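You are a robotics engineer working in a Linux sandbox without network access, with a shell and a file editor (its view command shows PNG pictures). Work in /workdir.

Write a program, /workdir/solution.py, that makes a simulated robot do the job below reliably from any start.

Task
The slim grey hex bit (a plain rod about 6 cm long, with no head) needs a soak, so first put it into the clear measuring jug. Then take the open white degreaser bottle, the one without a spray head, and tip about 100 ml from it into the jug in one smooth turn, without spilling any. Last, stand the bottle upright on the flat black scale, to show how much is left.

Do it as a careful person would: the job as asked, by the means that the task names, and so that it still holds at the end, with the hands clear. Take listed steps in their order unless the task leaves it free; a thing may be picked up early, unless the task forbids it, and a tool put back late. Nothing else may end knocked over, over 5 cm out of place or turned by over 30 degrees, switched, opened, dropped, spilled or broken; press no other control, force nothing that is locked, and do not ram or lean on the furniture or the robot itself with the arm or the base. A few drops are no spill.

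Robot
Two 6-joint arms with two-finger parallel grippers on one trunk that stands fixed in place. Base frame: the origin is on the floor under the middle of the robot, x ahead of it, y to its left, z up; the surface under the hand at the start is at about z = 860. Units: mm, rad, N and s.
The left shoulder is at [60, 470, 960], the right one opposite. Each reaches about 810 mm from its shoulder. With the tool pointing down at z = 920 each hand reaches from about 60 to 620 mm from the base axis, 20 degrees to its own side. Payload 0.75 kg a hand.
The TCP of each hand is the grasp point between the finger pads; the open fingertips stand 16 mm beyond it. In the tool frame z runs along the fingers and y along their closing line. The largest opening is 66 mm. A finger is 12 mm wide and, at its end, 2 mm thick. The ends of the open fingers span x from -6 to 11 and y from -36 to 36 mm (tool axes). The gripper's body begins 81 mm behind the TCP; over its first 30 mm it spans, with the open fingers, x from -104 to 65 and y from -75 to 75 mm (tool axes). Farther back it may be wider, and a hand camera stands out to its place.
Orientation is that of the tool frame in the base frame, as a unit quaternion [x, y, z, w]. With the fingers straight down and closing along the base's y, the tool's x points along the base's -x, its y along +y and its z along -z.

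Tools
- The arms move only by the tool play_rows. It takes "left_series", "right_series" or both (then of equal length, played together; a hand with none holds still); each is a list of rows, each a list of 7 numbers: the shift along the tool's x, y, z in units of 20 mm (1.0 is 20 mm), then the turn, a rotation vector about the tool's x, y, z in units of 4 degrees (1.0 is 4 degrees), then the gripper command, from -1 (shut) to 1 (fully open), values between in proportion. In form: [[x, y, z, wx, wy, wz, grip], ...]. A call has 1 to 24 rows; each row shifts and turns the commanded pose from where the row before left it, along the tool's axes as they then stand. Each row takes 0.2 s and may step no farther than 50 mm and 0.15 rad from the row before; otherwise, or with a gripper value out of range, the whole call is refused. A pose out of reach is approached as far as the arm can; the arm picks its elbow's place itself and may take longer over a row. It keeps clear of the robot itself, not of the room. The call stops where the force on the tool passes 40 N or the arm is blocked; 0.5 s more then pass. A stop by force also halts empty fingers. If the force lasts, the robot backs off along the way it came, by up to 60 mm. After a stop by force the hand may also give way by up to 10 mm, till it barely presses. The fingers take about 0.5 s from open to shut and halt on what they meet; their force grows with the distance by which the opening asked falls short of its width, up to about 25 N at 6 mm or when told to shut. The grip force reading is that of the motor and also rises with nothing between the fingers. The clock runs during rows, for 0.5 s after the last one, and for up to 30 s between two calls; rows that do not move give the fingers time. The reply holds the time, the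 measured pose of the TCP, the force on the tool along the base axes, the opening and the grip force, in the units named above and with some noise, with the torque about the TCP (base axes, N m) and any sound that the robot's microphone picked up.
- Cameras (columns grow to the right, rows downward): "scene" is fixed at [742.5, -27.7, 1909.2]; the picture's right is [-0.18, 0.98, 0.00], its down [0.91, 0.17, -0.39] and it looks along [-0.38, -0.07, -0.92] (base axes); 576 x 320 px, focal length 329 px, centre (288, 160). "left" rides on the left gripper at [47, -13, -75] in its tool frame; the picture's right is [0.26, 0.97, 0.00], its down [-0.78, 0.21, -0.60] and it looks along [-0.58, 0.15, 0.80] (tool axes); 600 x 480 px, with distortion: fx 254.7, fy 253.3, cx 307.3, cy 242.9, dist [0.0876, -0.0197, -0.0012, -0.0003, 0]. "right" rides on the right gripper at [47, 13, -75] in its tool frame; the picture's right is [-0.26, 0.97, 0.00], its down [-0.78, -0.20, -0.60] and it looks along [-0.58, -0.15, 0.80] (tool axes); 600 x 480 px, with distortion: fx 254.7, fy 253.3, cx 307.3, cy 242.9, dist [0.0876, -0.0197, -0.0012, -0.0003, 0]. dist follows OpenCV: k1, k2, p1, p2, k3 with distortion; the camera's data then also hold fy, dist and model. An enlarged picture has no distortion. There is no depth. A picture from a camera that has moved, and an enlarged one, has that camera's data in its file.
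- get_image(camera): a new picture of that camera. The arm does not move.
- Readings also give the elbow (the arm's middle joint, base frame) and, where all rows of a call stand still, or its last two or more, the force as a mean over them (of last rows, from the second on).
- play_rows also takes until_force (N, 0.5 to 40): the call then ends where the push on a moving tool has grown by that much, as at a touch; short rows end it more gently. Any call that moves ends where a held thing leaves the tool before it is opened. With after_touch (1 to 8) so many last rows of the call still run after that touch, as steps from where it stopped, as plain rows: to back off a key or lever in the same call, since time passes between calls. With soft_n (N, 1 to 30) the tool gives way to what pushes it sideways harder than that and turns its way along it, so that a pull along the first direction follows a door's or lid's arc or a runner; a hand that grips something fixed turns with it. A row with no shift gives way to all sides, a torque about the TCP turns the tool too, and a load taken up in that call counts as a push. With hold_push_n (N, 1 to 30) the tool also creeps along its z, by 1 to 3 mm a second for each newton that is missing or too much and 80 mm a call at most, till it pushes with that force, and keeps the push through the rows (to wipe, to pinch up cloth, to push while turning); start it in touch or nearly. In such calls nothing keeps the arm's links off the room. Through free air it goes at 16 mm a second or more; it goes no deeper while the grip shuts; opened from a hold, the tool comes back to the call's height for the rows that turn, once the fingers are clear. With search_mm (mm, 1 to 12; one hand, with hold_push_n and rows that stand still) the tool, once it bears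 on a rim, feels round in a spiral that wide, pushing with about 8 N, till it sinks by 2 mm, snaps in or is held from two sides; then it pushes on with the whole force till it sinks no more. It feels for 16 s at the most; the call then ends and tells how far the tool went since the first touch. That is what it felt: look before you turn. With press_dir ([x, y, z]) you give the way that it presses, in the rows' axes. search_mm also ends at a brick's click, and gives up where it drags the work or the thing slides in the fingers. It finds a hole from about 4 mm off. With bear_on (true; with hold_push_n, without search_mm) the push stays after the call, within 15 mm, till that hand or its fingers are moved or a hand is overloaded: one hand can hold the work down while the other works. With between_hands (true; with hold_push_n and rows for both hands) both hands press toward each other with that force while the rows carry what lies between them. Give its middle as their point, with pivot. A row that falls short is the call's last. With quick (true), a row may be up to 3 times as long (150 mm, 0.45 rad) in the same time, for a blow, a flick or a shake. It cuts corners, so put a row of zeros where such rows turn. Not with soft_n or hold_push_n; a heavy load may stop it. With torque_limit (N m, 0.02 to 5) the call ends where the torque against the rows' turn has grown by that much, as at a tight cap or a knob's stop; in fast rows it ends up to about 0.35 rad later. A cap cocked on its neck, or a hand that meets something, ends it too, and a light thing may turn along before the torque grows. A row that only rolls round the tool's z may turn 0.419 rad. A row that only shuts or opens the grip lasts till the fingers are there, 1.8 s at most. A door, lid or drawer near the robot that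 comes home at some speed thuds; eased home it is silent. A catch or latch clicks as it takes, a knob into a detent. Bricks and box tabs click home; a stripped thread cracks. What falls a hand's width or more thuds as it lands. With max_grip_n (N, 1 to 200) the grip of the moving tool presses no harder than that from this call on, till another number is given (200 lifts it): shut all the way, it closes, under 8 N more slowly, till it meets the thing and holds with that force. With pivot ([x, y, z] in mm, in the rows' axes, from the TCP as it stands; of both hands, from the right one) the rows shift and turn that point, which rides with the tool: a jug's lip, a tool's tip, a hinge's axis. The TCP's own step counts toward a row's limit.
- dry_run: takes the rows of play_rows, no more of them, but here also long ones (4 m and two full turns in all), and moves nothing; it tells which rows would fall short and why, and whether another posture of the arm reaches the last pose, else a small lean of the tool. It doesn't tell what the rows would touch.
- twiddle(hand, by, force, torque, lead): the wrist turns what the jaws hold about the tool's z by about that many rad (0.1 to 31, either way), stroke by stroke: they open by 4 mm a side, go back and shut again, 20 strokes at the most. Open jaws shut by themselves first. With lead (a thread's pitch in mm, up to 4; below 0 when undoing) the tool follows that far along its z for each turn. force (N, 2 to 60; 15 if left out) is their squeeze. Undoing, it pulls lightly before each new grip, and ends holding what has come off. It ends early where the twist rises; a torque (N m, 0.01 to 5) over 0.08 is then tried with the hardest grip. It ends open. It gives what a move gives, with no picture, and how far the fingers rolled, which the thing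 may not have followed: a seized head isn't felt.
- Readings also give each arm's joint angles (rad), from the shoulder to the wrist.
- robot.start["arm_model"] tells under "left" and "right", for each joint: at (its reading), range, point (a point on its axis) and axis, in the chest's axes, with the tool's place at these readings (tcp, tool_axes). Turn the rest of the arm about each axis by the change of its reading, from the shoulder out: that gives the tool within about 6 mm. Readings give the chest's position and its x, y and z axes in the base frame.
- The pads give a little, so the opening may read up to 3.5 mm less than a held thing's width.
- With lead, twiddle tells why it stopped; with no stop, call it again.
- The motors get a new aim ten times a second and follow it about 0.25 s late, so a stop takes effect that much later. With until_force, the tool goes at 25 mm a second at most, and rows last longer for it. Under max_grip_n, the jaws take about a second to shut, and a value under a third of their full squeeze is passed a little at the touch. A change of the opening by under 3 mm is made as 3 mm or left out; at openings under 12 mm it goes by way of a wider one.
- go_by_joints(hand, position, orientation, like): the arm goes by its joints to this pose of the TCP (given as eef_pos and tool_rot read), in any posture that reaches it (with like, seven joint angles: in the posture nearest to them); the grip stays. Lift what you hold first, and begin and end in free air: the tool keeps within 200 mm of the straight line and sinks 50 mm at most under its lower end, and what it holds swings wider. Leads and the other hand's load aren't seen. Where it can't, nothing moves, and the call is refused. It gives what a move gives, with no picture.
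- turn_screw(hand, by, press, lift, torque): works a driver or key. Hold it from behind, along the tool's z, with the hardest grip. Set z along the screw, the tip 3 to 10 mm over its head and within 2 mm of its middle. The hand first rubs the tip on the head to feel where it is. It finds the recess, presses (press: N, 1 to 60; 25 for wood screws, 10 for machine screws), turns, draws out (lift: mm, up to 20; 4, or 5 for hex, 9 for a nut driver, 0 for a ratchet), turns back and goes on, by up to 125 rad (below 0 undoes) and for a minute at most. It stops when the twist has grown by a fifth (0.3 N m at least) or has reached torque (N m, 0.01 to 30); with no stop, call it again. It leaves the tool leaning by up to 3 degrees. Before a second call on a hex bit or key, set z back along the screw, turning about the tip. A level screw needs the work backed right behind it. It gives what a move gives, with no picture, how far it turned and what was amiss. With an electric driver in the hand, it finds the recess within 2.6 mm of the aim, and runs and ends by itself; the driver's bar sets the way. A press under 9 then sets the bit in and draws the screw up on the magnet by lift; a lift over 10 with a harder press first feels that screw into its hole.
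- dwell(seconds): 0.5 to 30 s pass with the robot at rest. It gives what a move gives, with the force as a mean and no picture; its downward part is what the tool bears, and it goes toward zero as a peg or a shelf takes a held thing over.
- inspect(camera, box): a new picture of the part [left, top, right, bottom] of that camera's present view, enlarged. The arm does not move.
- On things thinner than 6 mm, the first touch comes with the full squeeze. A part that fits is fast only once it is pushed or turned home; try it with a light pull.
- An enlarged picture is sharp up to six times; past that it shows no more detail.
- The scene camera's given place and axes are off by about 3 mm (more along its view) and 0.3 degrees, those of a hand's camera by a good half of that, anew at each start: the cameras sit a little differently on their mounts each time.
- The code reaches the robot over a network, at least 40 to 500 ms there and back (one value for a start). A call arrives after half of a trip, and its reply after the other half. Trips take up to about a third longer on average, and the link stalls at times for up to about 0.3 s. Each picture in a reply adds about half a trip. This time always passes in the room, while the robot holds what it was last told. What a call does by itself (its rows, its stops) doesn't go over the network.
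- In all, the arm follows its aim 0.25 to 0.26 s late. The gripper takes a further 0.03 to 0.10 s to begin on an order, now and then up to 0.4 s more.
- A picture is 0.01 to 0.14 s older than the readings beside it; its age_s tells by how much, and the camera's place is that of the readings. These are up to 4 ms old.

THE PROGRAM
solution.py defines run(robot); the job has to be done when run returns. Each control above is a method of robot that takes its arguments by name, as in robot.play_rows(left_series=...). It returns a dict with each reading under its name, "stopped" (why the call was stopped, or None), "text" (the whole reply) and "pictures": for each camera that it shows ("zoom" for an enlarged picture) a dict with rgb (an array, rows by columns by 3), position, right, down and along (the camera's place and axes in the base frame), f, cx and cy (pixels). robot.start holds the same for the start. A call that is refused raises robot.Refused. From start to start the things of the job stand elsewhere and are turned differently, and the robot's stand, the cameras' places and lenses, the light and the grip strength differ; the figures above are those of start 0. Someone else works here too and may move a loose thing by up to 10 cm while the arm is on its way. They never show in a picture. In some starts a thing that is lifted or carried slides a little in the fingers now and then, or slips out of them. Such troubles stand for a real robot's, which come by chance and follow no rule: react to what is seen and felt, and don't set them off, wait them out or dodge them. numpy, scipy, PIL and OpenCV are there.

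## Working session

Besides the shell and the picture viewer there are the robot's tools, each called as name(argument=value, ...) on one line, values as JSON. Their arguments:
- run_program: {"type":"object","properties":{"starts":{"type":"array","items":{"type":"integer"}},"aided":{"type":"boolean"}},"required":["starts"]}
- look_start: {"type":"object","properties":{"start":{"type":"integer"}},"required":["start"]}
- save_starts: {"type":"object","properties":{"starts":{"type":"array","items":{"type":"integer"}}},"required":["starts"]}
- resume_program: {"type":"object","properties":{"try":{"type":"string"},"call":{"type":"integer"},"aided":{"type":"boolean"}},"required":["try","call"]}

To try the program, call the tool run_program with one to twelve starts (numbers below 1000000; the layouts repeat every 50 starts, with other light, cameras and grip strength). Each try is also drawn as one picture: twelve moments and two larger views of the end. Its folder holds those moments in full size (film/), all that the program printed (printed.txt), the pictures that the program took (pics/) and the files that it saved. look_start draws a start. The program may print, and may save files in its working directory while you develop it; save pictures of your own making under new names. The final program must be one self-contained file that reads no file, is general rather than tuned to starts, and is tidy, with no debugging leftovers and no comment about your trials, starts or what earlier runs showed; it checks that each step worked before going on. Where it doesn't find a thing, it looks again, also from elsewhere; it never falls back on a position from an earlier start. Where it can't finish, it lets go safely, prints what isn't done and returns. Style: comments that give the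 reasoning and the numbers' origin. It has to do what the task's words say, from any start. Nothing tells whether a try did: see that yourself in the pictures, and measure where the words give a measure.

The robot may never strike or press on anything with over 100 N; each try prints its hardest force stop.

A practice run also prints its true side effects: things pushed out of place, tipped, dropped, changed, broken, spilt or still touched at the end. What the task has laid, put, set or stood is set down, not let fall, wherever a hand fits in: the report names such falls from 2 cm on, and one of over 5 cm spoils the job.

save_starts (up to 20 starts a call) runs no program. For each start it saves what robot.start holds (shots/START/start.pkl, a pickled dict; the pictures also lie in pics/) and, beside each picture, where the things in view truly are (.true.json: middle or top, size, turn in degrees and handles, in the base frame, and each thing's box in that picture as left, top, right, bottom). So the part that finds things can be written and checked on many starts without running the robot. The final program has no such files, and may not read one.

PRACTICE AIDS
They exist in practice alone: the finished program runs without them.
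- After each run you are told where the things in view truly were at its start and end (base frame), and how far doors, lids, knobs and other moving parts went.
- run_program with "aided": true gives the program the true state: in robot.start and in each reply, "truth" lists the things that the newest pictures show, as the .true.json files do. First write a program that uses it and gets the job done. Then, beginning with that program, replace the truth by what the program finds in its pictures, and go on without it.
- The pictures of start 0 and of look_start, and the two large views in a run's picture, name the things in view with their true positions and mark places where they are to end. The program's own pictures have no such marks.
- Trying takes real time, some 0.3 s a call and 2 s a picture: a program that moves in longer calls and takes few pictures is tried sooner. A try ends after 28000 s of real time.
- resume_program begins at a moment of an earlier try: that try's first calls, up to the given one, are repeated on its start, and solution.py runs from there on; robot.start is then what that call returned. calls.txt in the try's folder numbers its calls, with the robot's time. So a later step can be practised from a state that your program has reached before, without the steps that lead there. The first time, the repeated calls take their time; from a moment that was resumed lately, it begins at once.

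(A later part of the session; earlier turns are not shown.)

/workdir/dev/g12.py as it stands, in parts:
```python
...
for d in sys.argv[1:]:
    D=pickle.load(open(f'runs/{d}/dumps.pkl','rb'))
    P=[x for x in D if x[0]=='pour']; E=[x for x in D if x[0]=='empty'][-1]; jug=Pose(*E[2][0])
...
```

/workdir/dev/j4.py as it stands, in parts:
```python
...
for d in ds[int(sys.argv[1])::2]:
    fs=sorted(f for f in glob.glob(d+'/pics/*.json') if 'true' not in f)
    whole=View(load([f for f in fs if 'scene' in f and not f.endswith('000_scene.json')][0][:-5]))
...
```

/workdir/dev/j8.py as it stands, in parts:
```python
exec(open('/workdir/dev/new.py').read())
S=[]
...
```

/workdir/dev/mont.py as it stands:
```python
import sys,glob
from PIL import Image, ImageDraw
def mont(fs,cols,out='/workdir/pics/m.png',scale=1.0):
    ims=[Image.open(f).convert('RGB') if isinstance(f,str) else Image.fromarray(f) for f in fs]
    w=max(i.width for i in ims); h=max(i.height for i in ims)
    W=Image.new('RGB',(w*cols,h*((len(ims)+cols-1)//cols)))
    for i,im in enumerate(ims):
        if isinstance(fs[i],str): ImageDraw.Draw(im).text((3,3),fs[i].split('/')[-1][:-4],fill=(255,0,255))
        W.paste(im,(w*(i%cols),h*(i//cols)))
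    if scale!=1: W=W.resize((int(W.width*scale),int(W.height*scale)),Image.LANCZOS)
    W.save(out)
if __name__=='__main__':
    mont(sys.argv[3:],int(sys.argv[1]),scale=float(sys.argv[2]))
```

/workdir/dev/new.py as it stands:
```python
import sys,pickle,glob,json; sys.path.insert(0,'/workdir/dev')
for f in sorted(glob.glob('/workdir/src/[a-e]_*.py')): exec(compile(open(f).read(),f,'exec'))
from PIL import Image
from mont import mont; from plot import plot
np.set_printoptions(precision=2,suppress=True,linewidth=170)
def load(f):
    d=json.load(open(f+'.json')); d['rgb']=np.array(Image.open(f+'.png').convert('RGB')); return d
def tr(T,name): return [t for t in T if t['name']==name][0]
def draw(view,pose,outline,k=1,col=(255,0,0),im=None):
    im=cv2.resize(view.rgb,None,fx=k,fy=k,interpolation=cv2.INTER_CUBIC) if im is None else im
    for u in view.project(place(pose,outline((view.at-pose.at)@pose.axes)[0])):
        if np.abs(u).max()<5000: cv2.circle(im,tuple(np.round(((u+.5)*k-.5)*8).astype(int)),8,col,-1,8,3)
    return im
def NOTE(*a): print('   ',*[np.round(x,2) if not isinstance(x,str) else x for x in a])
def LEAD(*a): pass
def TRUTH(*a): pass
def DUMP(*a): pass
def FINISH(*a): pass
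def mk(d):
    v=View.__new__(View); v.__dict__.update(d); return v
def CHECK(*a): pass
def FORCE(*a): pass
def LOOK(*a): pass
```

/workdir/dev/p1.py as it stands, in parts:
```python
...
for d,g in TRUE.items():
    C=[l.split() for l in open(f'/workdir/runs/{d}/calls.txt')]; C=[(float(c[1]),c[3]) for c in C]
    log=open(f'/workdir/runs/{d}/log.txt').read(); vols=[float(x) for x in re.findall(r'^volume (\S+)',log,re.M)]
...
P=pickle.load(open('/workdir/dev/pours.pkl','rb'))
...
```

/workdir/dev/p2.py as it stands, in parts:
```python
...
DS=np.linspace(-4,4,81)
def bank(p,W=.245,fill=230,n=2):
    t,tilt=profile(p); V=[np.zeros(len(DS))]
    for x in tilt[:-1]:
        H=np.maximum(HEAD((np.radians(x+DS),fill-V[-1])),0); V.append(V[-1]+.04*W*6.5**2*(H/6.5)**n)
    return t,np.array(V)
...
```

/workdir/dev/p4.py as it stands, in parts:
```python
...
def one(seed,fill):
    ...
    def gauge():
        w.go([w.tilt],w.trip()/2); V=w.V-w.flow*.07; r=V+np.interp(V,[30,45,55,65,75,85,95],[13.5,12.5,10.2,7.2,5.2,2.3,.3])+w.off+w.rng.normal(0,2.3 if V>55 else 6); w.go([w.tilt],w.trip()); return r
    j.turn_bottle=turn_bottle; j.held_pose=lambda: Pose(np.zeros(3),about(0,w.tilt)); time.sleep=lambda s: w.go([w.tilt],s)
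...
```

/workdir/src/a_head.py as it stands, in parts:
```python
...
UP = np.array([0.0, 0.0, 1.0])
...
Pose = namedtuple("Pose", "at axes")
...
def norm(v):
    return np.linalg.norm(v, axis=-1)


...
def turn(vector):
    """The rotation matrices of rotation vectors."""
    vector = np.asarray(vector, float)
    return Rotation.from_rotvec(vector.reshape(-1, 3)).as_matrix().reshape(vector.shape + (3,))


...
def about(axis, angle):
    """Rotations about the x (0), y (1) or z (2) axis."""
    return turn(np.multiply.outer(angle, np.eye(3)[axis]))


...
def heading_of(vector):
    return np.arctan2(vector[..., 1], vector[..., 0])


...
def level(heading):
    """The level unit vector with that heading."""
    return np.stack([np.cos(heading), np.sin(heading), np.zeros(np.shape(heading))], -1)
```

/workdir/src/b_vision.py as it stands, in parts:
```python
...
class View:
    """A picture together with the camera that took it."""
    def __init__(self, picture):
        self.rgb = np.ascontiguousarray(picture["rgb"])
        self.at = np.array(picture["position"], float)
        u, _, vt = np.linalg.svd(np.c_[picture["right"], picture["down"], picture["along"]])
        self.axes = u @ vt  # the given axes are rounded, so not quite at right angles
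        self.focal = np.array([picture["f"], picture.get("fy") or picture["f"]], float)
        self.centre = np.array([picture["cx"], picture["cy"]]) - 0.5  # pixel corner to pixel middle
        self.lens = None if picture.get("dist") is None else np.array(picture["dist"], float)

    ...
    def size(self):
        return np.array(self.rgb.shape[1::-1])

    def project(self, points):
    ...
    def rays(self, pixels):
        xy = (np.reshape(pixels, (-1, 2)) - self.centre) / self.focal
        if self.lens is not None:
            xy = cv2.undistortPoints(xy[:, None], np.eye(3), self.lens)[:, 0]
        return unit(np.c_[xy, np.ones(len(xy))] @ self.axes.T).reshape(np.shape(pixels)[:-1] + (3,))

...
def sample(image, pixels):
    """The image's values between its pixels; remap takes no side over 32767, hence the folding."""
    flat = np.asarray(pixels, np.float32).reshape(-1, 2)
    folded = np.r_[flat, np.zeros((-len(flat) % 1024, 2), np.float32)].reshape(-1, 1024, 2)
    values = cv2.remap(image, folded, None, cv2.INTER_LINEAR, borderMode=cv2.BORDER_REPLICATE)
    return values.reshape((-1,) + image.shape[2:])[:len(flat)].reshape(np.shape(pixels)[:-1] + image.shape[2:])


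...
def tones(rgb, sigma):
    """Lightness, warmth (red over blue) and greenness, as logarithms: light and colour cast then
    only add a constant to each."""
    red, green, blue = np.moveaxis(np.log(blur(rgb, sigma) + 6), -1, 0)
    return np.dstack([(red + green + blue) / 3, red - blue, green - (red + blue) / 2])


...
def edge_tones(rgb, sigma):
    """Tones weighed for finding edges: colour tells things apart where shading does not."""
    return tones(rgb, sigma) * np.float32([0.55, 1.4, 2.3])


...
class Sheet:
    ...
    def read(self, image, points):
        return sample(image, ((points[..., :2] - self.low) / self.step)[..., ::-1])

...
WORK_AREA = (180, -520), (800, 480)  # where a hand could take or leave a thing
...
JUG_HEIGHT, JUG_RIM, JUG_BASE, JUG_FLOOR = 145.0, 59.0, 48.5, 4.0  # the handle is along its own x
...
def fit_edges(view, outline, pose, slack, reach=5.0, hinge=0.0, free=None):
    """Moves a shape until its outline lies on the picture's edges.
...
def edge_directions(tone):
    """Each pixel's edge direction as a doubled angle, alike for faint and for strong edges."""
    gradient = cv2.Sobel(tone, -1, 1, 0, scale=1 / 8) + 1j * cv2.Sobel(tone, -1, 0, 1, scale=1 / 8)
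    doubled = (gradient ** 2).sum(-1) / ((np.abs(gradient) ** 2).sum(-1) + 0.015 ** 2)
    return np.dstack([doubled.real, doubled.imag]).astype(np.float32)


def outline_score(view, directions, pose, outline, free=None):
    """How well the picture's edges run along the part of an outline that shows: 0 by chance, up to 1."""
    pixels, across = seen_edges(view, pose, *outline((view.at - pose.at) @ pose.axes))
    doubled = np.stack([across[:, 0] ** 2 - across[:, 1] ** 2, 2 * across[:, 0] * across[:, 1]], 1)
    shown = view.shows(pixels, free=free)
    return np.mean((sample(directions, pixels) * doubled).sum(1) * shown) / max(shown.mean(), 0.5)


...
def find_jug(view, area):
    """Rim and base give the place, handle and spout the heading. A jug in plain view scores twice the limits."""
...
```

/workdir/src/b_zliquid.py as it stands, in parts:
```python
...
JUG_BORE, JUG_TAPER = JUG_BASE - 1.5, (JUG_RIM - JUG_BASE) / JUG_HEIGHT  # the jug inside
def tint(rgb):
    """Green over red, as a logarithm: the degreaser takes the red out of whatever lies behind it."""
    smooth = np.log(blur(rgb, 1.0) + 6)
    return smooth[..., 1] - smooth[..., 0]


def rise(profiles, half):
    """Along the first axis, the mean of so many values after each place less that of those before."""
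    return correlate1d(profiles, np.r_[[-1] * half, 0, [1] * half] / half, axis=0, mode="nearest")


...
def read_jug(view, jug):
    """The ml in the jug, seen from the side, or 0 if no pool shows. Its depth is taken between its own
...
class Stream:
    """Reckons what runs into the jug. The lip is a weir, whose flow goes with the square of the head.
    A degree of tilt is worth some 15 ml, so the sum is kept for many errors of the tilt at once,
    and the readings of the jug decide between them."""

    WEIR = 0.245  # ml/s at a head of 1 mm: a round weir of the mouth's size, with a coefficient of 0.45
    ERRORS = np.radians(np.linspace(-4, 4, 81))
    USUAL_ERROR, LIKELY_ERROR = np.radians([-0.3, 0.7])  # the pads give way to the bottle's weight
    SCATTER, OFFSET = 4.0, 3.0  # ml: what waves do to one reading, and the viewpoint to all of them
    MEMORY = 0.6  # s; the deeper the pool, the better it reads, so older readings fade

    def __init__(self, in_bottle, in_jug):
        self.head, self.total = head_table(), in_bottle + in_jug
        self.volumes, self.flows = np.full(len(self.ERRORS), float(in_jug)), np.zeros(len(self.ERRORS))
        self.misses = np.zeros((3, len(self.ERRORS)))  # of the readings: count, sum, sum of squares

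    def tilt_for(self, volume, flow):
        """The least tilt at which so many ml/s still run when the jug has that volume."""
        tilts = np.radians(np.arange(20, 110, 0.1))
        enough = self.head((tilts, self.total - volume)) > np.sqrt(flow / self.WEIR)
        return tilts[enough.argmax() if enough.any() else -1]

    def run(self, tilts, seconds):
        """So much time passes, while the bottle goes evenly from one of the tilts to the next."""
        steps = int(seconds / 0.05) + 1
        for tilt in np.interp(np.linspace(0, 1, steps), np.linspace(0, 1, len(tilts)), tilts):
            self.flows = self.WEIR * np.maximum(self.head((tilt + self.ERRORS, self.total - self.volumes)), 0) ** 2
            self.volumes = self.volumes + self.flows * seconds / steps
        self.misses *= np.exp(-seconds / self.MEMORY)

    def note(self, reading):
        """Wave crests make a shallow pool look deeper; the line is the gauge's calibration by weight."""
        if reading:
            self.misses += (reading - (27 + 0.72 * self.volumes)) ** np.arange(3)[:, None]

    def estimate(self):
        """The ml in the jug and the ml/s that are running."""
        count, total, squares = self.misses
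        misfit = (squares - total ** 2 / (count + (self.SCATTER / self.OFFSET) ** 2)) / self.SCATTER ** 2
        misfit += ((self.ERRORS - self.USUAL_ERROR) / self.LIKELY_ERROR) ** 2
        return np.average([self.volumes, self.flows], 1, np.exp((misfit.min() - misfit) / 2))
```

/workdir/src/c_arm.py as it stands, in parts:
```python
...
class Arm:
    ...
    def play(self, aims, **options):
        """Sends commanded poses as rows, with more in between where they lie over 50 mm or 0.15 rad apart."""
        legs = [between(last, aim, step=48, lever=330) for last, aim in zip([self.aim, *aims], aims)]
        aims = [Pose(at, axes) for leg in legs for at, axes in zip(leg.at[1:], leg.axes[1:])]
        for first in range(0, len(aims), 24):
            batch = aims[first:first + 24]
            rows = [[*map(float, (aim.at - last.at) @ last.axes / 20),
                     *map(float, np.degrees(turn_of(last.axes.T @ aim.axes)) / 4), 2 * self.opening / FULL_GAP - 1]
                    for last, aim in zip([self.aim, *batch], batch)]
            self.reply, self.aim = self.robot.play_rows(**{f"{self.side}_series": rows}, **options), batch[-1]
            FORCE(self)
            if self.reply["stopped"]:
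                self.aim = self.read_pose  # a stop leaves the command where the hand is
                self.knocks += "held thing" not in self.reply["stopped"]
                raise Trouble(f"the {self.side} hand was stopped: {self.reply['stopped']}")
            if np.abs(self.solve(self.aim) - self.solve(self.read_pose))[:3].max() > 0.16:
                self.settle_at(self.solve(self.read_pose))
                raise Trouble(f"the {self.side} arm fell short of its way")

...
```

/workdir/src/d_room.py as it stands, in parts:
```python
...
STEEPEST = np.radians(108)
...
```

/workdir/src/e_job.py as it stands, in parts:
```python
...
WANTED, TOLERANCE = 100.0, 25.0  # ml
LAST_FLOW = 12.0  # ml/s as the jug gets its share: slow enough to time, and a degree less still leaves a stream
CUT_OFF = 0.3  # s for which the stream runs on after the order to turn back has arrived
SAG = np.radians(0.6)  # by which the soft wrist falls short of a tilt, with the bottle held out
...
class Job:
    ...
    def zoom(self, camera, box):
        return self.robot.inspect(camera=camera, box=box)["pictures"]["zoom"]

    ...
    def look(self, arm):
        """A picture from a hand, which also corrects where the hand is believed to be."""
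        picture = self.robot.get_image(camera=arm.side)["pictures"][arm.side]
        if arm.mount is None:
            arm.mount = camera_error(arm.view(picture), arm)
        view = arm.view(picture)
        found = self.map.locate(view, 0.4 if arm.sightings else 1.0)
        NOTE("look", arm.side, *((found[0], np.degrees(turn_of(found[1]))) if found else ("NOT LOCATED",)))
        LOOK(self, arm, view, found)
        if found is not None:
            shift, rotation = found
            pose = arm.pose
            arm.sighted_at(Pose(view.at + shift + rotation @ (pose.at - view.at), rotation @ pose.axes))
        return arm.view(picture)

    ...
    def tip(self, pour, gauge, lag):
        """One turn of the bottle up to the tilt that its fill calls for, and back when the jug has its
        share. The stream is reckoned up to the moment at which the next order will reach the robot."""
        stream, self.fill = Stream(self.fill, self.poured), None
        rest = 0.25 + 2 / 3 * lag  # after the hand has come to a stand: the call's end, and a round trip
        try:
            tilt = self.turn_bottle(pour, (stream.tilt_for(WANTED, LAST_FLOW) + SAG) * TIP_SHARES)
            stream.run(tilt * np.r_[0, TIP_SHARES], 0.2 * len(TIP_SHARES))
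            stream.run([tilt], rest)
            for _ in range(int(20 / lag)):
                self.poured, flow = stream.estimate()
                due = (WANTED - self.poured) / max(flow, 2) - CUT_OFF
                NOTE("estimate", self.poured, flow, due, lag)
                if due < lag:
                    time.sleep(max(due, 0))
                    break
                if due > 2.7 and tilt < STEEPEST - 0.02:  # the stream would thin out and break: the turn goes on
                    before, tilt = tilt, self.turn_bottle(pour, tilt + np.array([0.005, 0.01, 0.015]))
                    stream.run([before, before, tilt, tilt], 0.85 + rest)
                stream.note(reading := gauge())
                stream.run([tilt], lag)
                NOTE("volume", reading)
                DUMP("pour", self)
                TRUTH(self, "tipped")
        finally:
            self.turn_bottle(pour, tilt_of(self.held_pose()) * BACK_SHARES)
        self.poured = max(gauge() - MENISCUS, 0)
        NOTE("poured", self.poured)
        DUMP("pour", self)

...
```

```bash
cd /workdir && cat > dev/k5.py <<'EOF'
# rebuilds the gauge readings of finished runs from their pictures -> dev/pours3.pkl
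exec(open('/workdir/dev/new.py').read())
import os,re
def NOTE(*a): pass
G={'031':{20:168,21:159,22:168,23:161,24:164,25:163,26:165,27:161,29:161},'033':{30:163,31:160,32:162,33:193,34:159,35:171,36:159,37:157,38:167,39:161},'032':{28:166,78:159,26:162},
   '029':{1014:165,1066:163,305:166,412:153},'028':{2:172,150:164,164:170,252:160,267:161,103:159,160:175,218:159}}
out={}
for run,gs in G.items():
  for s,g in gs.items():
    d=f'runs/{run}_start{s}'
    C=[l.split() for l in open(d+'/calls.txt')]; C=[(float(c[1]),c[3]) for c in C]
    fs=[f[:-5] for f in sorted(glob.glob(d+'/pics/*.json')) if 'true' not in f and not os.path.basename(f).startswith('000')]
    looks=[i for i,c in enumerate(C) if c[1] in('inspect','get_image')]
    if len(fs)!=len(looks): print(d,'mismatch',len(fs),len(looks)); continue
    pic=dict(zip(looks,fs))
    k0=[i for i in range(len(C)-7) if C[i][1]=='dwell' and C[i+7][1]=='dwell'][-1]
    lag=(C[k0+7][0]-C[k0][0]-1)/(6+2/3)
    whole=View(load(pic[k0-1])); zoom=View(load(pic[k0+1]))
    zj=json.load(open(pic[k0+1]+'.json'))
    same=[i for i in looks if i>k0+7 and 'zoom' in pic[i] and abs(json.load(open(pic[i]+'.json'))['f']-zj['f'])<.2 and norm(np.array(json.load(open(pic[i]+'.json'))['position'])-zj['position'])<3]
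    if not same: print(d,'no pour'); continue
    # the jug as the zoom's box implies, then fitted with its tilt
    ov=View(load(fs[0])); j0=find_jug(ov,WORK_AREA); 
    dirs=edge_directions(edge_tones(whole.rgb,1.0)); best=(-1,None)
    ray=zoom.rays(zoom.size/2-.5); half=zoom.size[1]/2/zoom.focal[1]*ray@zoom.axes[:,2]*(ray@zoom.axes[:,2])
    heads=[heading_of(j0.axes[:,0])] if j0 else np.arange(0,6.2,.5)
    for dist in np.arange(170,340,8):
        for tx,ty,h in itertools.product((-.05,0,.05),(-.05,0,.05),heads):
            p=Pose(zoom.at+ray*dist-15*UP,turn([tx,ty,0])@about(2,h)); sc=outline_score(whole,dirs,p,jug_outline)
            if sc>best[0]: best=(sc,p)
    jug=best[1]
    for reach in (6,3): jug,share=fit_edges(whole,jug_outline,jug,(5,5,5,.04,.04,.08),reach=reach,hinge=15)
    R=turn(np.cross(jug.axes[:,2],UP)); up=Pose(jug.at,R@jug.axes)
    def view(i):
        v=View(load(pic[i])); v.at=jug.at+R@(v.at-jug.at); v.axes=R@v.axes; return v
    tip=max(i for i in range(k0+7,same[0]) if C[i][1]=='play_rows' and C[i][0]-C[i-1][0]>4.95)
    t0=C[tip][0]; back=max(i for i in range(same[-1]) if C[i][1]=='play_rows')
    nud=[C[i][0]-t0 for i in range(tip+1,back) if C[i][1]=='play_rows']
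    vols=[read_jug(view(i),up) for i in same]
    out[d]=dict(ts=np.array([C[i][0]-t0 for i in same[:-1]]),vols=np.array(vols[:-1]),rest=vols[-1],nud=nud,back=C[back][0]-t0-5.1,V=264-g,lag=lag,views=[view(i).__dict__ for i in same],empty=view(k0+1).__dict__,jug=tuple(up))
    o=out[d]; print(d[5:],f'sh {share:.2f} lag {lag:.2f} V {264-g} rest {vols[-1]-10:.0f} back {o["back"]:.1f} nud',np.round(nud,1),' '.join(f'{v:.0f}' for v in vols[:-1]),flush=True)
pickle.dump(out,open('dev/pours3.pkl','wb'))
EOF
python3 dev/k5.py
```

```text
031_start20 sh 0.42 lag 0.15 V 96 rest 93 back 4.7 nud [] 45 36 63 46 58 55 67 66 72 71 76 80 71 81 86 80 81 87 81 86 89 87 92 95 100 92 94 89
031_start21 sh 0.41 lag 0.10 V 105 rest 96 back 2.8 nud [1.3] 41 70 75 75 80 75 79 81 79 86 88 93 88 91 98
031_start22 sh 0.52 lag 0.36 V 96 rest 112 back 2.7 nud [] 49 66 69 75 84 85 92
031_start23 sh 0.50 lag 0.18 V 103 rest 113 back 2.6 nud [] 42 50 63 92 69 71 73 77 79 84 89 88 93
031_start24 sh 0.52 lag 0.09 V 100 rest 107 back 4.2 nud [1.2] 34 72 72 69 67 77 76 78 78 81 82 81 84 82 86 86 88 93 89 92 89 90 98 96 92 97 95 94 104 96 101 103
031_start25 sh 0.56 lag 0.21 V 101 rest 90 back 4.1 nud [] 52 61 61 57 63 70 70 76 77 80 83 86 91 90 90 92 100
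031_start26 sh 0.41 lag 0.24 V 99 rest 112 back 4.4 nud [1.7] 37 39 63 66 69 74 77 78 79 81 80 81 94
031_start27 sh 0.42 lag 0.39 V 103 rest 89 back 4.2 nud [1.8] 40 66 74 82 79 87
031_start29 sh 0.36 lag 0.15 V 103 rest 110 back 1.7 nud [] 42 74 70 73 82 85 82 87 90 96 93
033_start30 sh 0.36 lag 0.43 V 101 rest 94 back 3.7 nud [] 46 52 71 80 87 90 92
033_start31 sh 0.46 lag 0.19 V 104 rest 86 back 2.7 nud [1.6] 35 42 71 75 80 83 88
033_start32 sh 0.45 lag 0.66 V 102 rest 113 back 2.7 nud [] 66 78 85
033_start33 sh 0.46 lag 0.19 V 71 rest 64 back 0.4 nud [] 212
033_start34 sh 0.46 lag 0.72 V 105 rest 109 back 2.9 nud [] 65 85 93
033_start35 sh 0.45 lag 0.57 V 93 rest 83 back -5.1 nud [] 
033_start36 sh 0.42 lag 0.39 V 105 rest 110 back 2.4 nud [] 87 75 84 94 99
033_start37 sh 0.38 lag 0.13 V 107 rest 97 back 1.8 nud [] 70 70 67 75 83 84 89 88 96 95
033_start38 sh 0.48 lag 0.45 V 97 rest 107 back 1.3 nud [] 75 86
033_start39 sh 0.39 lag 0.21 V 103 rest 88 back 2.9 nud [] 81 57 64 60 66 70 77 78 81 87 87 89 94 93
032_start28 sh 0.52 lag 0.12 V 98 rest 108 back 2.9 nud [] 35 62 47 65 59 58 59 52 56 64 64 67 74 70 71 76 75 76 81 79 83
032_start78 sh 0.38 lag 0.55 V 105 rest 123 back 3.3 nud [] 51 76 77 88 91
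032_start26 sh 0.43 lag 0.21 V 102 rest 78 back 3.2 nud [2.1] 34 31 33 63 88 79 66 69
029_start1014 sh 0.48 lag 0.17 V 99 rest 105 back 3.0 nud [] 54 58 59 57 72 69 69 80 77 77 82 80 84 87 91 87
029_start1066 sh 0.46 lag 0.18 V 101 rest 113 back 2.9 nud [] 60 56 70 68 69 68 70 79 76 85 84 79 89 93
029_start305 sh 0.42 lag 0.12 V 98 rest 89 back 3.6 nud [] 56 42 50 45 58 53 63 63 65 67 71 72 72 76 80 77 81 82 85 83 88 85 91 89 93 91 94 94
029_start412 sh 0.48 lag 0.25 V 111 rest 70 back 2.4 nud [] 35 39 51 59 62 61 66
028_start2 sh 0.46 lag 0.09 V 92 rest 102 back 2.5 nud [1.4] 30 70 73 73 73 78 81 80 82 82 88 85 112
028_start150 sh 0.47 lag 0.12 V 100 rest 105 back 3.3 nud [] 45 62 62 65 67 66 71 73 72 72 72 73 77 79 78 79 82 84 83 88 84 85 89 90 93 87 94 96 92 94 115
028_start164 sh 0.47 lag 0.12 V 94 rest 99 back 3.5 nud [1.7] 43 45 47 46 51 76 74 79 78 77 82 84 85 85 86 86 89 90 88 93 109
028_start252 sh 0.39 lag 0.69 V 104 rest 108 back 3.5 nud [] 75 73 82 85 102
028_start267 sh 0.47 lag 0.15 V 103 rest 105 back 3.4 nud [2.] 47 57 45 53 57 79 87 89 92 93 96 99 103
028_start103 sh 0.48 lag 0.10 V 105 rest 100 back 2.7 nud [1.6] 47 54 50 47 75 76 81 83 87 86 91 93 91 97 109
028_start160 sh 0.45 lag 0.12 V 89 rest 80 back 3.9 nud [1.5] 34 27 56 57 73 71 63 75 77 75 77 73 82 82 75 92 83 83 76 79 93
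028_start218 sh 0.38 lag 0.22 V 105 rest 113 back 3.5 nud [] 0 83 79 74 72 74 74 82 84 82 88 90 90 90 99 123
```

```bash
cd /workdir && cat dev/p3.py; cat dev/true.txt; awk '{printf "%s %s %s | ",$1,$2,$4} END{print ""}' runs/033_start35/calls.txt | sed 's/play_rows/P/g; s/inspect/i/g; s/get_image/G/g' | grep -o "dwell.*" | cut -c1-420
```

```text
exec(open('/workdir/dev/p2.py').read().split("if __name__")[0])
B={k:bank(p) for k,p in P.items()}
M={}
for k,p in P.items():
    t,V=B[k]; ok=p['vols']>0
    M[k]=(np.stack([np.interp(p['ts'][ok]-p['lag']*.67-.07,t,V[:,j]) for j in range(len(DS))],1),p['vols'][ok],p['ts'][ok],V[-1])
res=[]
for mu,sd in((-.3,.5),(-.3,.7),(-.3,1.),(-.3,2)):
  for a,b in((30,.7),(24,.75),(26,.73),(20,.8)):
    for sb in(2,3,4):
      for tau in(.5,1,2,99):
        E=[]
        for k,p in P.items():
            m,r,ts,end=M[k]; r=r[:,None]-(a+b*m); w=np.exp((ts-ts[-1])/tau)[:,None]/16.
            chi=(w*r**2).sum(0)-(w*r).sum(0)**2/(w.sum()+1/sb**2)+((DS-mu)/sd)**2
            q=np.exp(-(chi-chi.min())/2); q/=q.sum(); E.append(q@end-p['V'])
        E=np.array(E); res.append((E.std(),E.mean(),sd,a,b,sb,tau,E.round()))
res.sort(key=lambda x:x[0])
for r in res[:12]+[x for x in res if x[2:7] in((.7,30,.7,4,99),(.7,30,.7,2,1),(1.,30,.7,3,1))]: print(*[np.round(x,2) for x in r])
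029_start1014 165
029_start1066 163
029_start305 166
029_start412 153
dwell | 90 174.9 i | 91 175.5 i | 92 176.1 i | 93 176.7 i | 94 177.2 i | 95 177.8 i | 96 179.4 dwell | 97 179.7 G | 98 180.5 i | 99 182.0 P | 100 183.4 P | 101 183.8 i | 102 189.7 P | 103 195.6 P | 104 196.0 i | 105 200.3 P | 106 201.8 P | 107 202.3 i | 108 206.8 P | 109 207.1 G | 110 208.2 i | 111 208.8 i | 112 211.2 P | 113 213.8 P | 114 215.0 P | 115 216.7 P | 116 218.7 P | 117 221.4 P | 118 227.1 P | 119 229.4 P 
```

```bash
cd /workdir && cat >> dev/true.txt <<'EOF'
032_start28 166
032_start78 159
032_start26 162
EOF
python3 dev/p1.py | tail -3 | cut -c1-200; cat dev/p2.py | head -30; cat > dev/p5.py <<'EOF'
exec(open('/workdir/dev/p2.py').read().split("if __name__")[0])
B={k:bank(p) for k,p in P.items()}
M={}
for k,p in P.items():
    t,V=B[k]; ok=p['vols']>0
    M[k]=(np.stack([np.interp(p['ts'][ok]-p['lag']*.67-.07,t,V[:,j]) for j in range(len(DS))],1),p['vols'][ok],p['ts'][ok],V[-1])
O=np.linspace(-6,6,5)[:,None,None]
def est(m,r,ts,end,nu,sc,tau,sd=.7):
    w=np.exp((ts-ts[-1])/tau)[:,None]; x=(r[:,None]-(27+.72*m)-O)/sc
    chi=(w*((nu+1)*np.log1p(x**2/nu) if nu<99 else x**2)).sum(1)+(O[:,0]/3)**2+((DS+.3)/sd)**2
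    q=np.exp(-(chi-chi.min())/2).sum(0); return q@end/q.sum()
for nu,sc,tau in itertools.product((99,6,3,2),(3,4),(.6,1.)):
    E=np.array([est(*M[k],nu,sc,tau)-P[k]['V'] for k in P])
    # estimate after each early reading against the final truth, and with one wild reading
    E1=np.array([est(M[k][0][:n],M[k][1][:n],M[k][2][:n],M[k][3],nu,sc,tau)-P[k]['V'] for k in P for n in (1,2,3) if n<len(M[k][1])])
    def wild(k,add):
        m,r,ts,end=M[k]; r=r.copy(); r[-1]+=add; return est(m,r,ts,end,nu,sc,tau)-est(*M[k],nu,sc,tau)
    W=[np.abs([wild(k,a) for k in P]).max() for a in (20,40,130)]
    print(nu,sc,tau,'end %.1f %.1f max %.0f | early %.1f max %.0f | wild'%(E.mean(),E.std(),np.abs(E).max(),E1.std(),np.abs(E1).max()),np.round(W))
EOF
python3 dev/p5.py
```

```text
 92. 92. 97.] [] back 2.9 98.0 [94.8]
032_start78 lag 0.55 tipdur 5.7 [0.4 1.  1.5 2.1 2.7] [64. 76. 83. 89. 95.] [] back 3.3 105.0 [93.79]
032_start26 lag 0.21 tipdur 5.4 [0.1 0.3 0.5 0.8 2.3 2.5 2.7 2.9] [47. 51. 57. 55. 81. 83. 90. 95.] [2.1] back 3.2 102.0 [93.02, 94.65]
exec(open('/workdir/dev/new.py').read())
from scipy.optimize import brentq
P=pickle.load(open('dev/pours2.pkl','rb'))
HEAD=head_table()
OLD_T=np.interp(np.arange(24),[0,2,12,15,18,23],[3,7,7,3,1.3,.6])
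def profile(p):
    n=p['rows']; T=[t[1] for t in p['tl'][:-1]]
    tp=np.interp(np.linspace(0,1,n+1),np.linspace(0,1,24),np.r_[0,TIP_SHARES]); bp=np.interp(np.linspace(0,1,n+1),np.linspace(0,1,24),np.r_[1,BACK_SHARES])
    k=list(-.2*n-.5+0.2*np.arange(n+1)+0.25); a=list(tp*T[0])
    for q,(u,v) in zip(p['nud'],zip(T,T[1:])): k+=[q-1.1+.25,q-.5+.25]; a+=[u,v]
    k+=list(p['back']+.25+0.2*np.arange(n+1)); a+=list(T[-1]*bp)
    t=np.arange(-4,p['back']+1.6,.04); return t,np.interp(t,k,a)
DS=np.linspace(-4,4,81)
def bank(p,W=.245,fill=230,n=2):
    t,tilt=profile(p); V=[np.zeros(len(DS))]
    for x in tilt[:-1]:
        H=np.maximum(HEAD((np.radians(x+DS),fill-V[-1])),0); V.append(V[-1]+.04*W*6.5**2*(H/6.5)**n)
    return t,np.array(V)
if __name__=='__main__':
  for W in(.18,.245,.33):
    R=[];ds=[]
    for k,p in P.items():
        t,V=bank(p,W); j=np.interp(p['V'],V[-1],np.arange(81)); d=np.interp(j,np.arange(81),DS); v=V[:,int(j)]*(1-j%1)+V[:,int(j)+1]*(j%1); ds.append(d)
        m=np.interp(p['ts']-p['lag']*.67-.07,t,v); R+=[(a,b-a,c,1/len(m)) for a,b,c in zip(m,p['vols'],p['ts']) if b>0]
        if W==.245: print(k[4:],'d',round(d,1),'n',len(p['nud']),' '.join(f'{a:.0f}:{b-a:+.0f}' for a,b in zip(m,p['vols'])),'| after',round(v[-1]-np.interp(p['back'],t,v),1))
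    R=np.array(R); print(W,'d',np.mean(ds).round(2),np.std(ds).round(2),[(a,R[(R[:,0]>a)&(R[:,0]<=a+10),1].mean().round(1),R[(R[:,0]>a)&(R[:,0]<=a+10),1].std().round(1)) for a in range(30,100,10)])
99 3 0.6 end 1.0 3.3 max 10 | early 8.6 max 28 | wild [18. 34. 74.]
99 3 1.0 end 0.7 3.4 max 11 | early 8.6 max 28 | wild [15. 29. 69.]
99 4 0.6 end 0.8 3.2 max 10 | early 8.0 max 26 | wild [16. 32. 73.]
99 4 1.0 end 0.5 3.3 max 11 | early 8.0 max 26 | wild [14. 27. 67.]
6 3 0.6 end 1.0 3.2 max 10 | early 8.0 max 27 | wild [16. 12.  5.]
6 3 1.0 end 0.8 3.4 max 11 | early 8.1 max 27 | wild [10.  3.  3.]
6 4 0.6 end 0.8 3.1 max 10 | early 7.5 max 26 | wild [14. 13.  5.]
6 4 1.0 end 0.5 3.3 max 11 | early 7.6 max 26 | wild [10.  6.  3.]
3 3 0.6 end 1.0 3.2 max 10 | early 7.8 max 27 | wild [16.  9.  7.]
3 3 1.0 end 0.7 3.3 max 11 | early 7.9 max 27 | wild [9. 3. 5.]
3 4 0.6 end 0.8 3.1 max 10 | early 7.5 max 25 | wild [14. 10.  7.]
3 4 1.0 end 0.5 3.2 max 11 | early 7.6 max 25 | wild [9. 5. 5.]
2 3 0.6 end 0.9 3.2 max 10 | early 7.8 max 26 | wild [15.  8.  8.]
2 3 1.0 end 0.7 3.3 max 11 | early 7.9 max 27 | wild [9. 4. 5.]
2 4 0.6 end 0.7 3.1 max 10 | early 7.5 max 25 | wild [13.  9.  7.]
2 4 1.0 end 0.5 3.2 max 11 | early 7.6 max 25 | wild [9. 4. 6.]
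```

```bash
cd /workdir && python3 - <<'EOF'
f='src/b_zliquid.py'; s=open(f).read()
def sub(a,b):
    global s
    assert s.count(a)==1,a; s=s.replace(a,b)
sub('''    SCATTER, OFFSET = 4.0, 3.0  # ml: what waves do to one reading, and the viewpoint to all of them
    MEMORY = 0.6  # s;''','''    SCATTER, OFFSET = 4.0, 3.0  # ml: what waves do to one reading, and the viewpoint to all of them
    OFFSETS = OFFSET * np.arange(-2, 3)[:, None]
    MEMORY = 1.0  # s;''')
sub('''        self.misses = np.zeros((3, len(self.ERRORS)))  # of the readings: count, sum, sum of squares
''','''        self.misfit = np.zeros((len(self.OFFSETS), len(self.ERRORS)))
''')
sub("        self.misses *= np.exp","        self.misfit *= np.exp")
a=s.index('    def note(self, reading):')
s=s[:a]+'''    def note(self, reading):
        """Wave crests make a shallow pool look deeper; the line is the gauge's calibration by weight.
        A slosh can put a reading anywhere, so a large miss counts only by its logarithm (Student's t)."""
        if reading:
            misses = reading - (27 + 0.72 * self.volumes + self.OFFSETS)
            self.misfit += 5 * np.log1p((misses / self.SCATTER) ** 2 / 4)

    def estimate(self):
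        """The ml in the jug and the ml/s that are running."""
        misfit = self.misfit + (self.OFFSETS / self.OFFSET) ** 2
        misfit += ((self.ERRORS - self.USUAL_ERROR) / self.LIKELY_ERROR) ** 2
        return np.average([self.volumes, self.flows], 1, np.exp((misfit.min() - misfit) / 2).sum(0))
'''
open(f,'w').write(s)
EOF
sed -e 's/w.go(\[w.tilt\],w.trip()); return r/w.go([w.tilt],w.trip()); return r+(w.rng.random()<WILD*(3 if w.flow>22 else 1))*w.rng.choice([-25,15,20,25,30,40,60,150])/' -e 's/^HEAD=/import os; WILD=float(os.environ.get("WILD",0)); HEAD=/' dev/p4.py > dev/p6.py
(WILD=0 python3 dev/p6.py 0.6,230 0.6,160 0.6,400 > /tmp/w0.txt &) ; WILD=0.06 python3 dev/p6.py 0.6,230 0.6,160 0.6,400; sleep 5; cat /tmp/w0.txt
```

```text
0.6 230.0 V 100.9 6.3 76.0 118.0 fast 102.1 5.0 slow 99.9 7.1 nudged 0.02 last flow [ 5. 10. 21.] hold [1.4 3.3 6.2]
0.6 160.0 V 100.1 6.2 80.0 114.0 fast 101.6 4.3 slow 98.9 7.1 nudged 0.0 last flow [ 5. 11. 23.] hold [1.  2.6 4.9]
0.6 400.0 V 100.9 6.8 76.0 120.0 fast 102.0 5.3 slow 99.9 7.7 nudged 0.06 last flow [ 5. 10. 22.] hold [1.4 3.4 6.3]
0.6 230.0 V 101.7 5.6 83.0 118.0 fast 102.6 4.8 slow 100.9 6.1 nudged 0.03 last flow [ 5. 10. 21.] hold [1.5 3.4 6.2]
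0.6 160.0 V 100.9 5.5 83.0 114.0 fast 102.2 4.2 slow 99.8 6.2 nudged 0.0 last flow [ 5. 10. 22.] hold [1.1 2.7 5.1]
0.6 400.0 V 101.9 5.8 83.0 120.0 fast 102.5 5.0 slow 101.5 6.4 nudged 0.06 last flow [ 4.  9. 21.] hold [1.5 3.6 6.7]
```

```bash
cd /workdir && cp -r src src_tmp && python3 - <<'EOF'
def sub(f,a,b):
    s=open(f).read(); assert s.count(a)==1,(f,a,s.count(a)); open(f,'w').write(s.replace(a,b))
L='src/b_zliquid.py'; E='src/e_job.py'
sub(L,'''        self.volumes, self.flows = np.full(len(self.ERRORS), float(in_jug)), np.zeros(len(self.ERRORS))
''','''        self.volumes = np.full(len(self.ERRORS), float(in_jug))
''')
sub(L,'''    def tilt_for(self, volume, flow):
        """The least tilt at which so many ml/s still run when the jug has that volume."""
        tilts = np.radians(np.arange(20, 110, 0.1))
        enough = self.head((tilts, self.total - volume)) > np.sqrt(flow / self.WEIR)
''','''    def flow(self, tilt, volume):
        """The ml/s that run at a tilt when the jug has that volume."""
        return self.WEIR * np.maximum(self.head((tilt, self.total - volume)), 0) ** 2

    def tilt_for(self, volume, flow):
        tilts = np.radians(np.arange(20, 110, 0.1))
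        enough = self.flow(tilts, volume) > flow
''')
sub(L,'''            self.flows = self.WEIR * np.maximum(self.head((tilt + self.ERRORS, self.total - self.volumes)), 0) ** 2
            self.volumes = self.volumes + self.flows * seconds / steps
''','''            self.volumes = self.volumes + self.flow(tilt + self.ERRORS, self.volumes) * seconds / steps
''')
sub(L,'''        """The ml in the jug and the ml/s that are running."""''','''        """The ml in the jug, and the error of the tilt."""''')
sub(L,"np.average([self.volumes, self.flows], 1,","np.average([self.volumes, self.ERRORS], 1,")
sub(E,'''                self.poured, flow = stream.estimate()
                due = (WANTED - self.poured) / max(flow, 2) - CUT_OFF
                NOTE("estimate", self.poured, flow, due, lag)
''','''                self.poured, error = stream.estimate()
                flow, last_flow = stream.flow(tilt + error, np.array([self.poured, WANTED]))
                # As the head falls evenly with the volume, the mean flow is the geometric one.
                due = (WANTED - self.poured) / max(np.sqrt(flow * last_flow), 2) - CUT_OFF
                NOTE("estimate", self.poured, flow, due, lag)
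''')
sub(E,"if due > 2.7 and tilt < STEEPEST - 0.02:  # the stream would thin out and break: the turn goes on","if last_flow < LEAST_FLOW and due > 2 and tilt < STEEPEST - 0.02:  # the turn has to go on")
sub(E,"CUT_OFF = 0.3 ","LEAST_FLOW = 4.5  # ml/s; below it the stream is about to break\nCUT_OFF = 0.3 ")
EOF
(WILD=0 python3 dev/p6.py 0.6,230 0.6,160 0.6,400 > /tmp/w0.txt &) ; WILD=0.06 python3 dev/p6.py 0.6,230 0.6,160 0.6,400; sleep 5; cat /tmp/w0.txt
```

```text
0.6 230.0 V 101.5 6.4 78.0 121.0 fast 101.9 5.9 slow 101.1 6.9 nudged 0.19 last flow [ 6. 10. 21.] hold [1.5 3.3 5.2]
0.6 160.0 V 101.6 5.5 80.0 118.0 fast 102.4 4.5 slow 100.9 6.1 nudged 0.08 last flow [ 6. 10. 20.] hold [1.3 2.7 4.4]
0.6 400.0 V 101.5 6.6 77.0 122.0 fast 102.1 5.7 slow 101.1 7.2 nudged 0.18 last flow [ 6. 10. 21.] hold [1.5 3.5 5.3]
0.6 230.0 V 102.0 5.8 88.0 121.0 fast 102.2 5.6 slow 101.9 5.9 nudged 0.19 last flow [ 6. 10. 20.] hold [1.6 3.5 5.2]
0.6 160.0 V 102.0 4.8 91.0 118.0 fast 102.5 4.4 slow 101.6 5.2 nudged 0.09 last flow [ 6. 10. 20.] hold [1.3 2.8 4.5]
0.6 400.0 V 102.2 5.9 88.0 122.0 fast 102.4 5.5 slow 102.0 6.2 nudged 0.19 last flow [ 6.  9. 21.] hold [1.6 3.6 5.4]
```

```bash
cd /workdir && rm -r src && mv src_tmp src && cat > dev/k6.py <<'EOF'
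exec(open('/workdir/dev/new.py').read())
def NOTE(*a): pass
P=pickle.load(open('dev/pours2.pkl','rb'))
def parts(view,jug):
    heights = np.arange(-8, 36, 0.25)
    bore = JUG_BORE + JUG_TAPER * np.maximum(heights, 0)
    arc = level(heading_of(jug.at - view.at) + np.linspace(-1.1, 1.1, 80)) * bore[:, None, None]
    far, near = view.project(jug.at + np.array([arc, -arc]) + heights[:, None, None] * UP)
    tinted, greenness = tint(view.rgb), tones(view.rgb, 1.0)[..., 2]
    edge=lambda image,wall,sign: np.clip(sign * rise(sample(image, wall), 8) / 0.25, 0, 1).mean(1)
    def middle(strength):
        peak = heights[gaussian_filter1d(strength, 4).argmax()]; n = np.abs(heights - peak) < 3
        return np.average(heights[n], weights=(strength[n] - strength[n].min()) ** 2 + 1e-9)
    fl=middle(edge(tinted, near, 1) * (heights < 12)); m=heights>fl+1
    vol=lambda d: np.pi * (JUG_BORE + JUG_TAPER * (JUG_FLOOR + d / 2)) ** 2 * d / 1000
    a,b=edge(tinted, far, -1)*m,edge(greenness, near, -1)*m
    return [vol(middle(x)-fl) for x in (a+b,a,b)]+[fl]
R=[];ims=[]
for d,p in P.items():
    try: D=pickle.load(open(f'runs/{d}/dumps.pkl','rb'))
    except Exception as e: continue
    jug=Pose(*[x for x in D if x[0]=='empty'][-1][2][0]); v=mk([x for x in D if x[0]=='pour'][-1][1])
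    r=parts(v,jug); R.append(np.array(r[:3])-p['V']); print(d.ljust(18),p['V'],np.round(R[-1]),round(r[3],1),np.round(v.at-jug.at))
    im=v.rgb.copy(); cv2.putText(im,f"{d[4:]} {R[-1].round()}",(4,30),0,1,(255,0,0),2); ims.append(im)
R=np.array(R); print(R.mean(0),R.std(0),(R[:,1:].mean(1)).mean(),(R[:,1:].mean(1)).std())
EOF
python3 dev/k6.py
```

```text
021_start4         102 [19. 36. 15.] -1.1 [-253.  151.  138.]
021_start53        96 [19. 37. 16.] -1.2 [ -72. -284.  132.]
021_start19        98 [18. 37. 16.] -1.6 [  4. 290. 134.]
021_start0         104 [20. 32. 15.] -0.2 [-283.   75.  138.]
021_start9         115 [ 2. -0.  3.] 2.4 [-251.  148.  134.]
021_start6         100 [24. 31. 19.] 0.5 [ -73. -279.  120.]
022_start123451    92 [20. 42. 17.] -1.6 [148. 253. 131.]
022_start310010    94 [19. 37. 16.] -1.1 [  73. -284.  137.]
022_start424212    115 [ 1. -1.  9.] 2.8 [ -73. -284.  135.]
022_start555505    88 [17. 38. 14.] -1.6 [ 76. 276. 132.]
022_start70002     105 [1. 1. 1.] 0.8 [-79. 284. 133.]
022_start811       90 [19. 37. 16.] -1.2 [-144.  251.  132.]
022_start9008      94 [19. 40. 16.] -1.2 [ 75. 281. 135.]
022_start999913    109 [17. 24. 13.] 2.1 [ -74. -280.  135.]
028_start2         92 [21. 31. 15.] -0.2 [-76. 279. 132.]
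028_start150       100 [17. 33. 10.] 0.1 [-282.   77.  130.]
028_start164       94 [17. 36. 14.] -0.8 [  1. 291. 132.]
028_start252       104 [19. 31. 14.] 3.7 [-75. 277. 132.]
028_start267       103 [18. 34. 14.] -0.7 [-120. -212.  125.]
028_start103       105 [5. 9. 1.] 0.7 [ -68. -284.  133.]
028_start160       89 [3. 5. 2.] 1.3 [  79. -277.  131.]
028_start218       105 [20. 33. 15.] -1.0 [-73. 282. 136.]
029_start1014      99.0 [18. 36. 15.] -0.9 [ -2. 295. 132.]
029_start1066      101.0 [19. 36. 15.] -1.2 [-143.  252.  135.]
029_start305       98.0 [ 2.  6. -1.] 1.7 [-142. -254.  133.]
029_start412       111.0 [-3. -3. -3.] 3.8 [-144. -261.  134.]
032_start28        98.0 [22. 37. 16.] -1.1 [-207.  207.  135.]
032_start78        105.0 [20. 37. 15.] -1.7 [-204.  205.  132.]
032_start26        102.0 [ 6. 10. -1.] 0.6 [-117. -208.  132.]
[14.4  26.22 11.27] [ 7.92 14.69  6.54] 18.74398300427702 10.405036126574085
```

```bash
cd /workdir && cat >> dev/k6.py <<'EOF'
ks=[d for d in P]
mont([ims[ks.index(k)] for k in ('029_start305','029_start1066','032_start26','032_start28','029_start412','028_start252')],3,scale=.85)
EOF
python3 dev/k6.py > /dev/null
```

```text
(no output)
```

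View /workdir/pics/m.png

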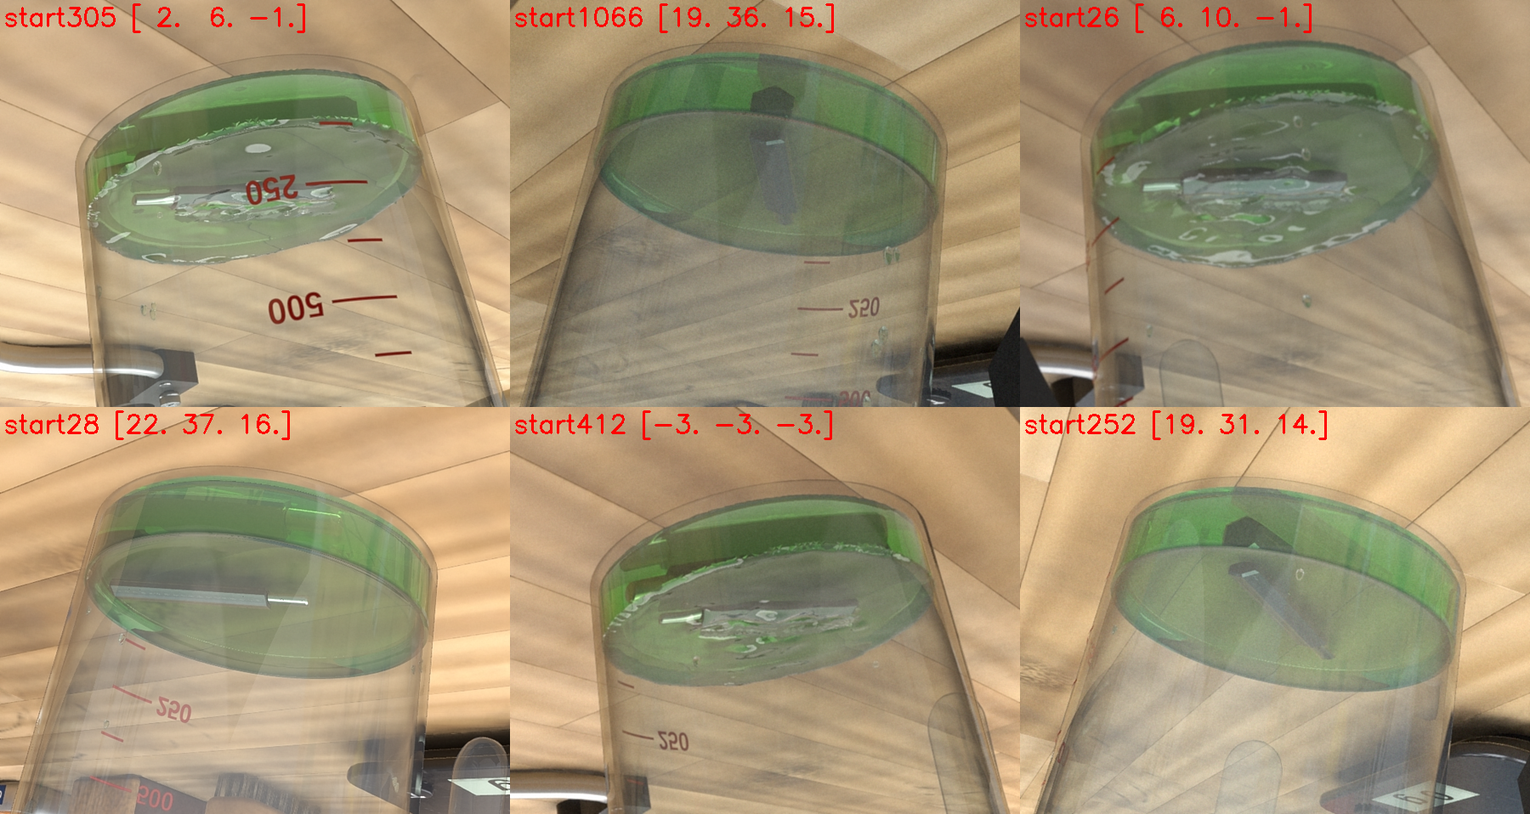

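```bash
cd /workdir && grep -n "log1p" src/b_zliquid.py && python3 dev/final.py
```

```text
116:            self.misfit += 5 * np.log1p((misses / self.SCATTER) ** 2 / 4)
unused {'__init__', '_'}
  unused in scale_outline {'eye'}
2013 lines
```

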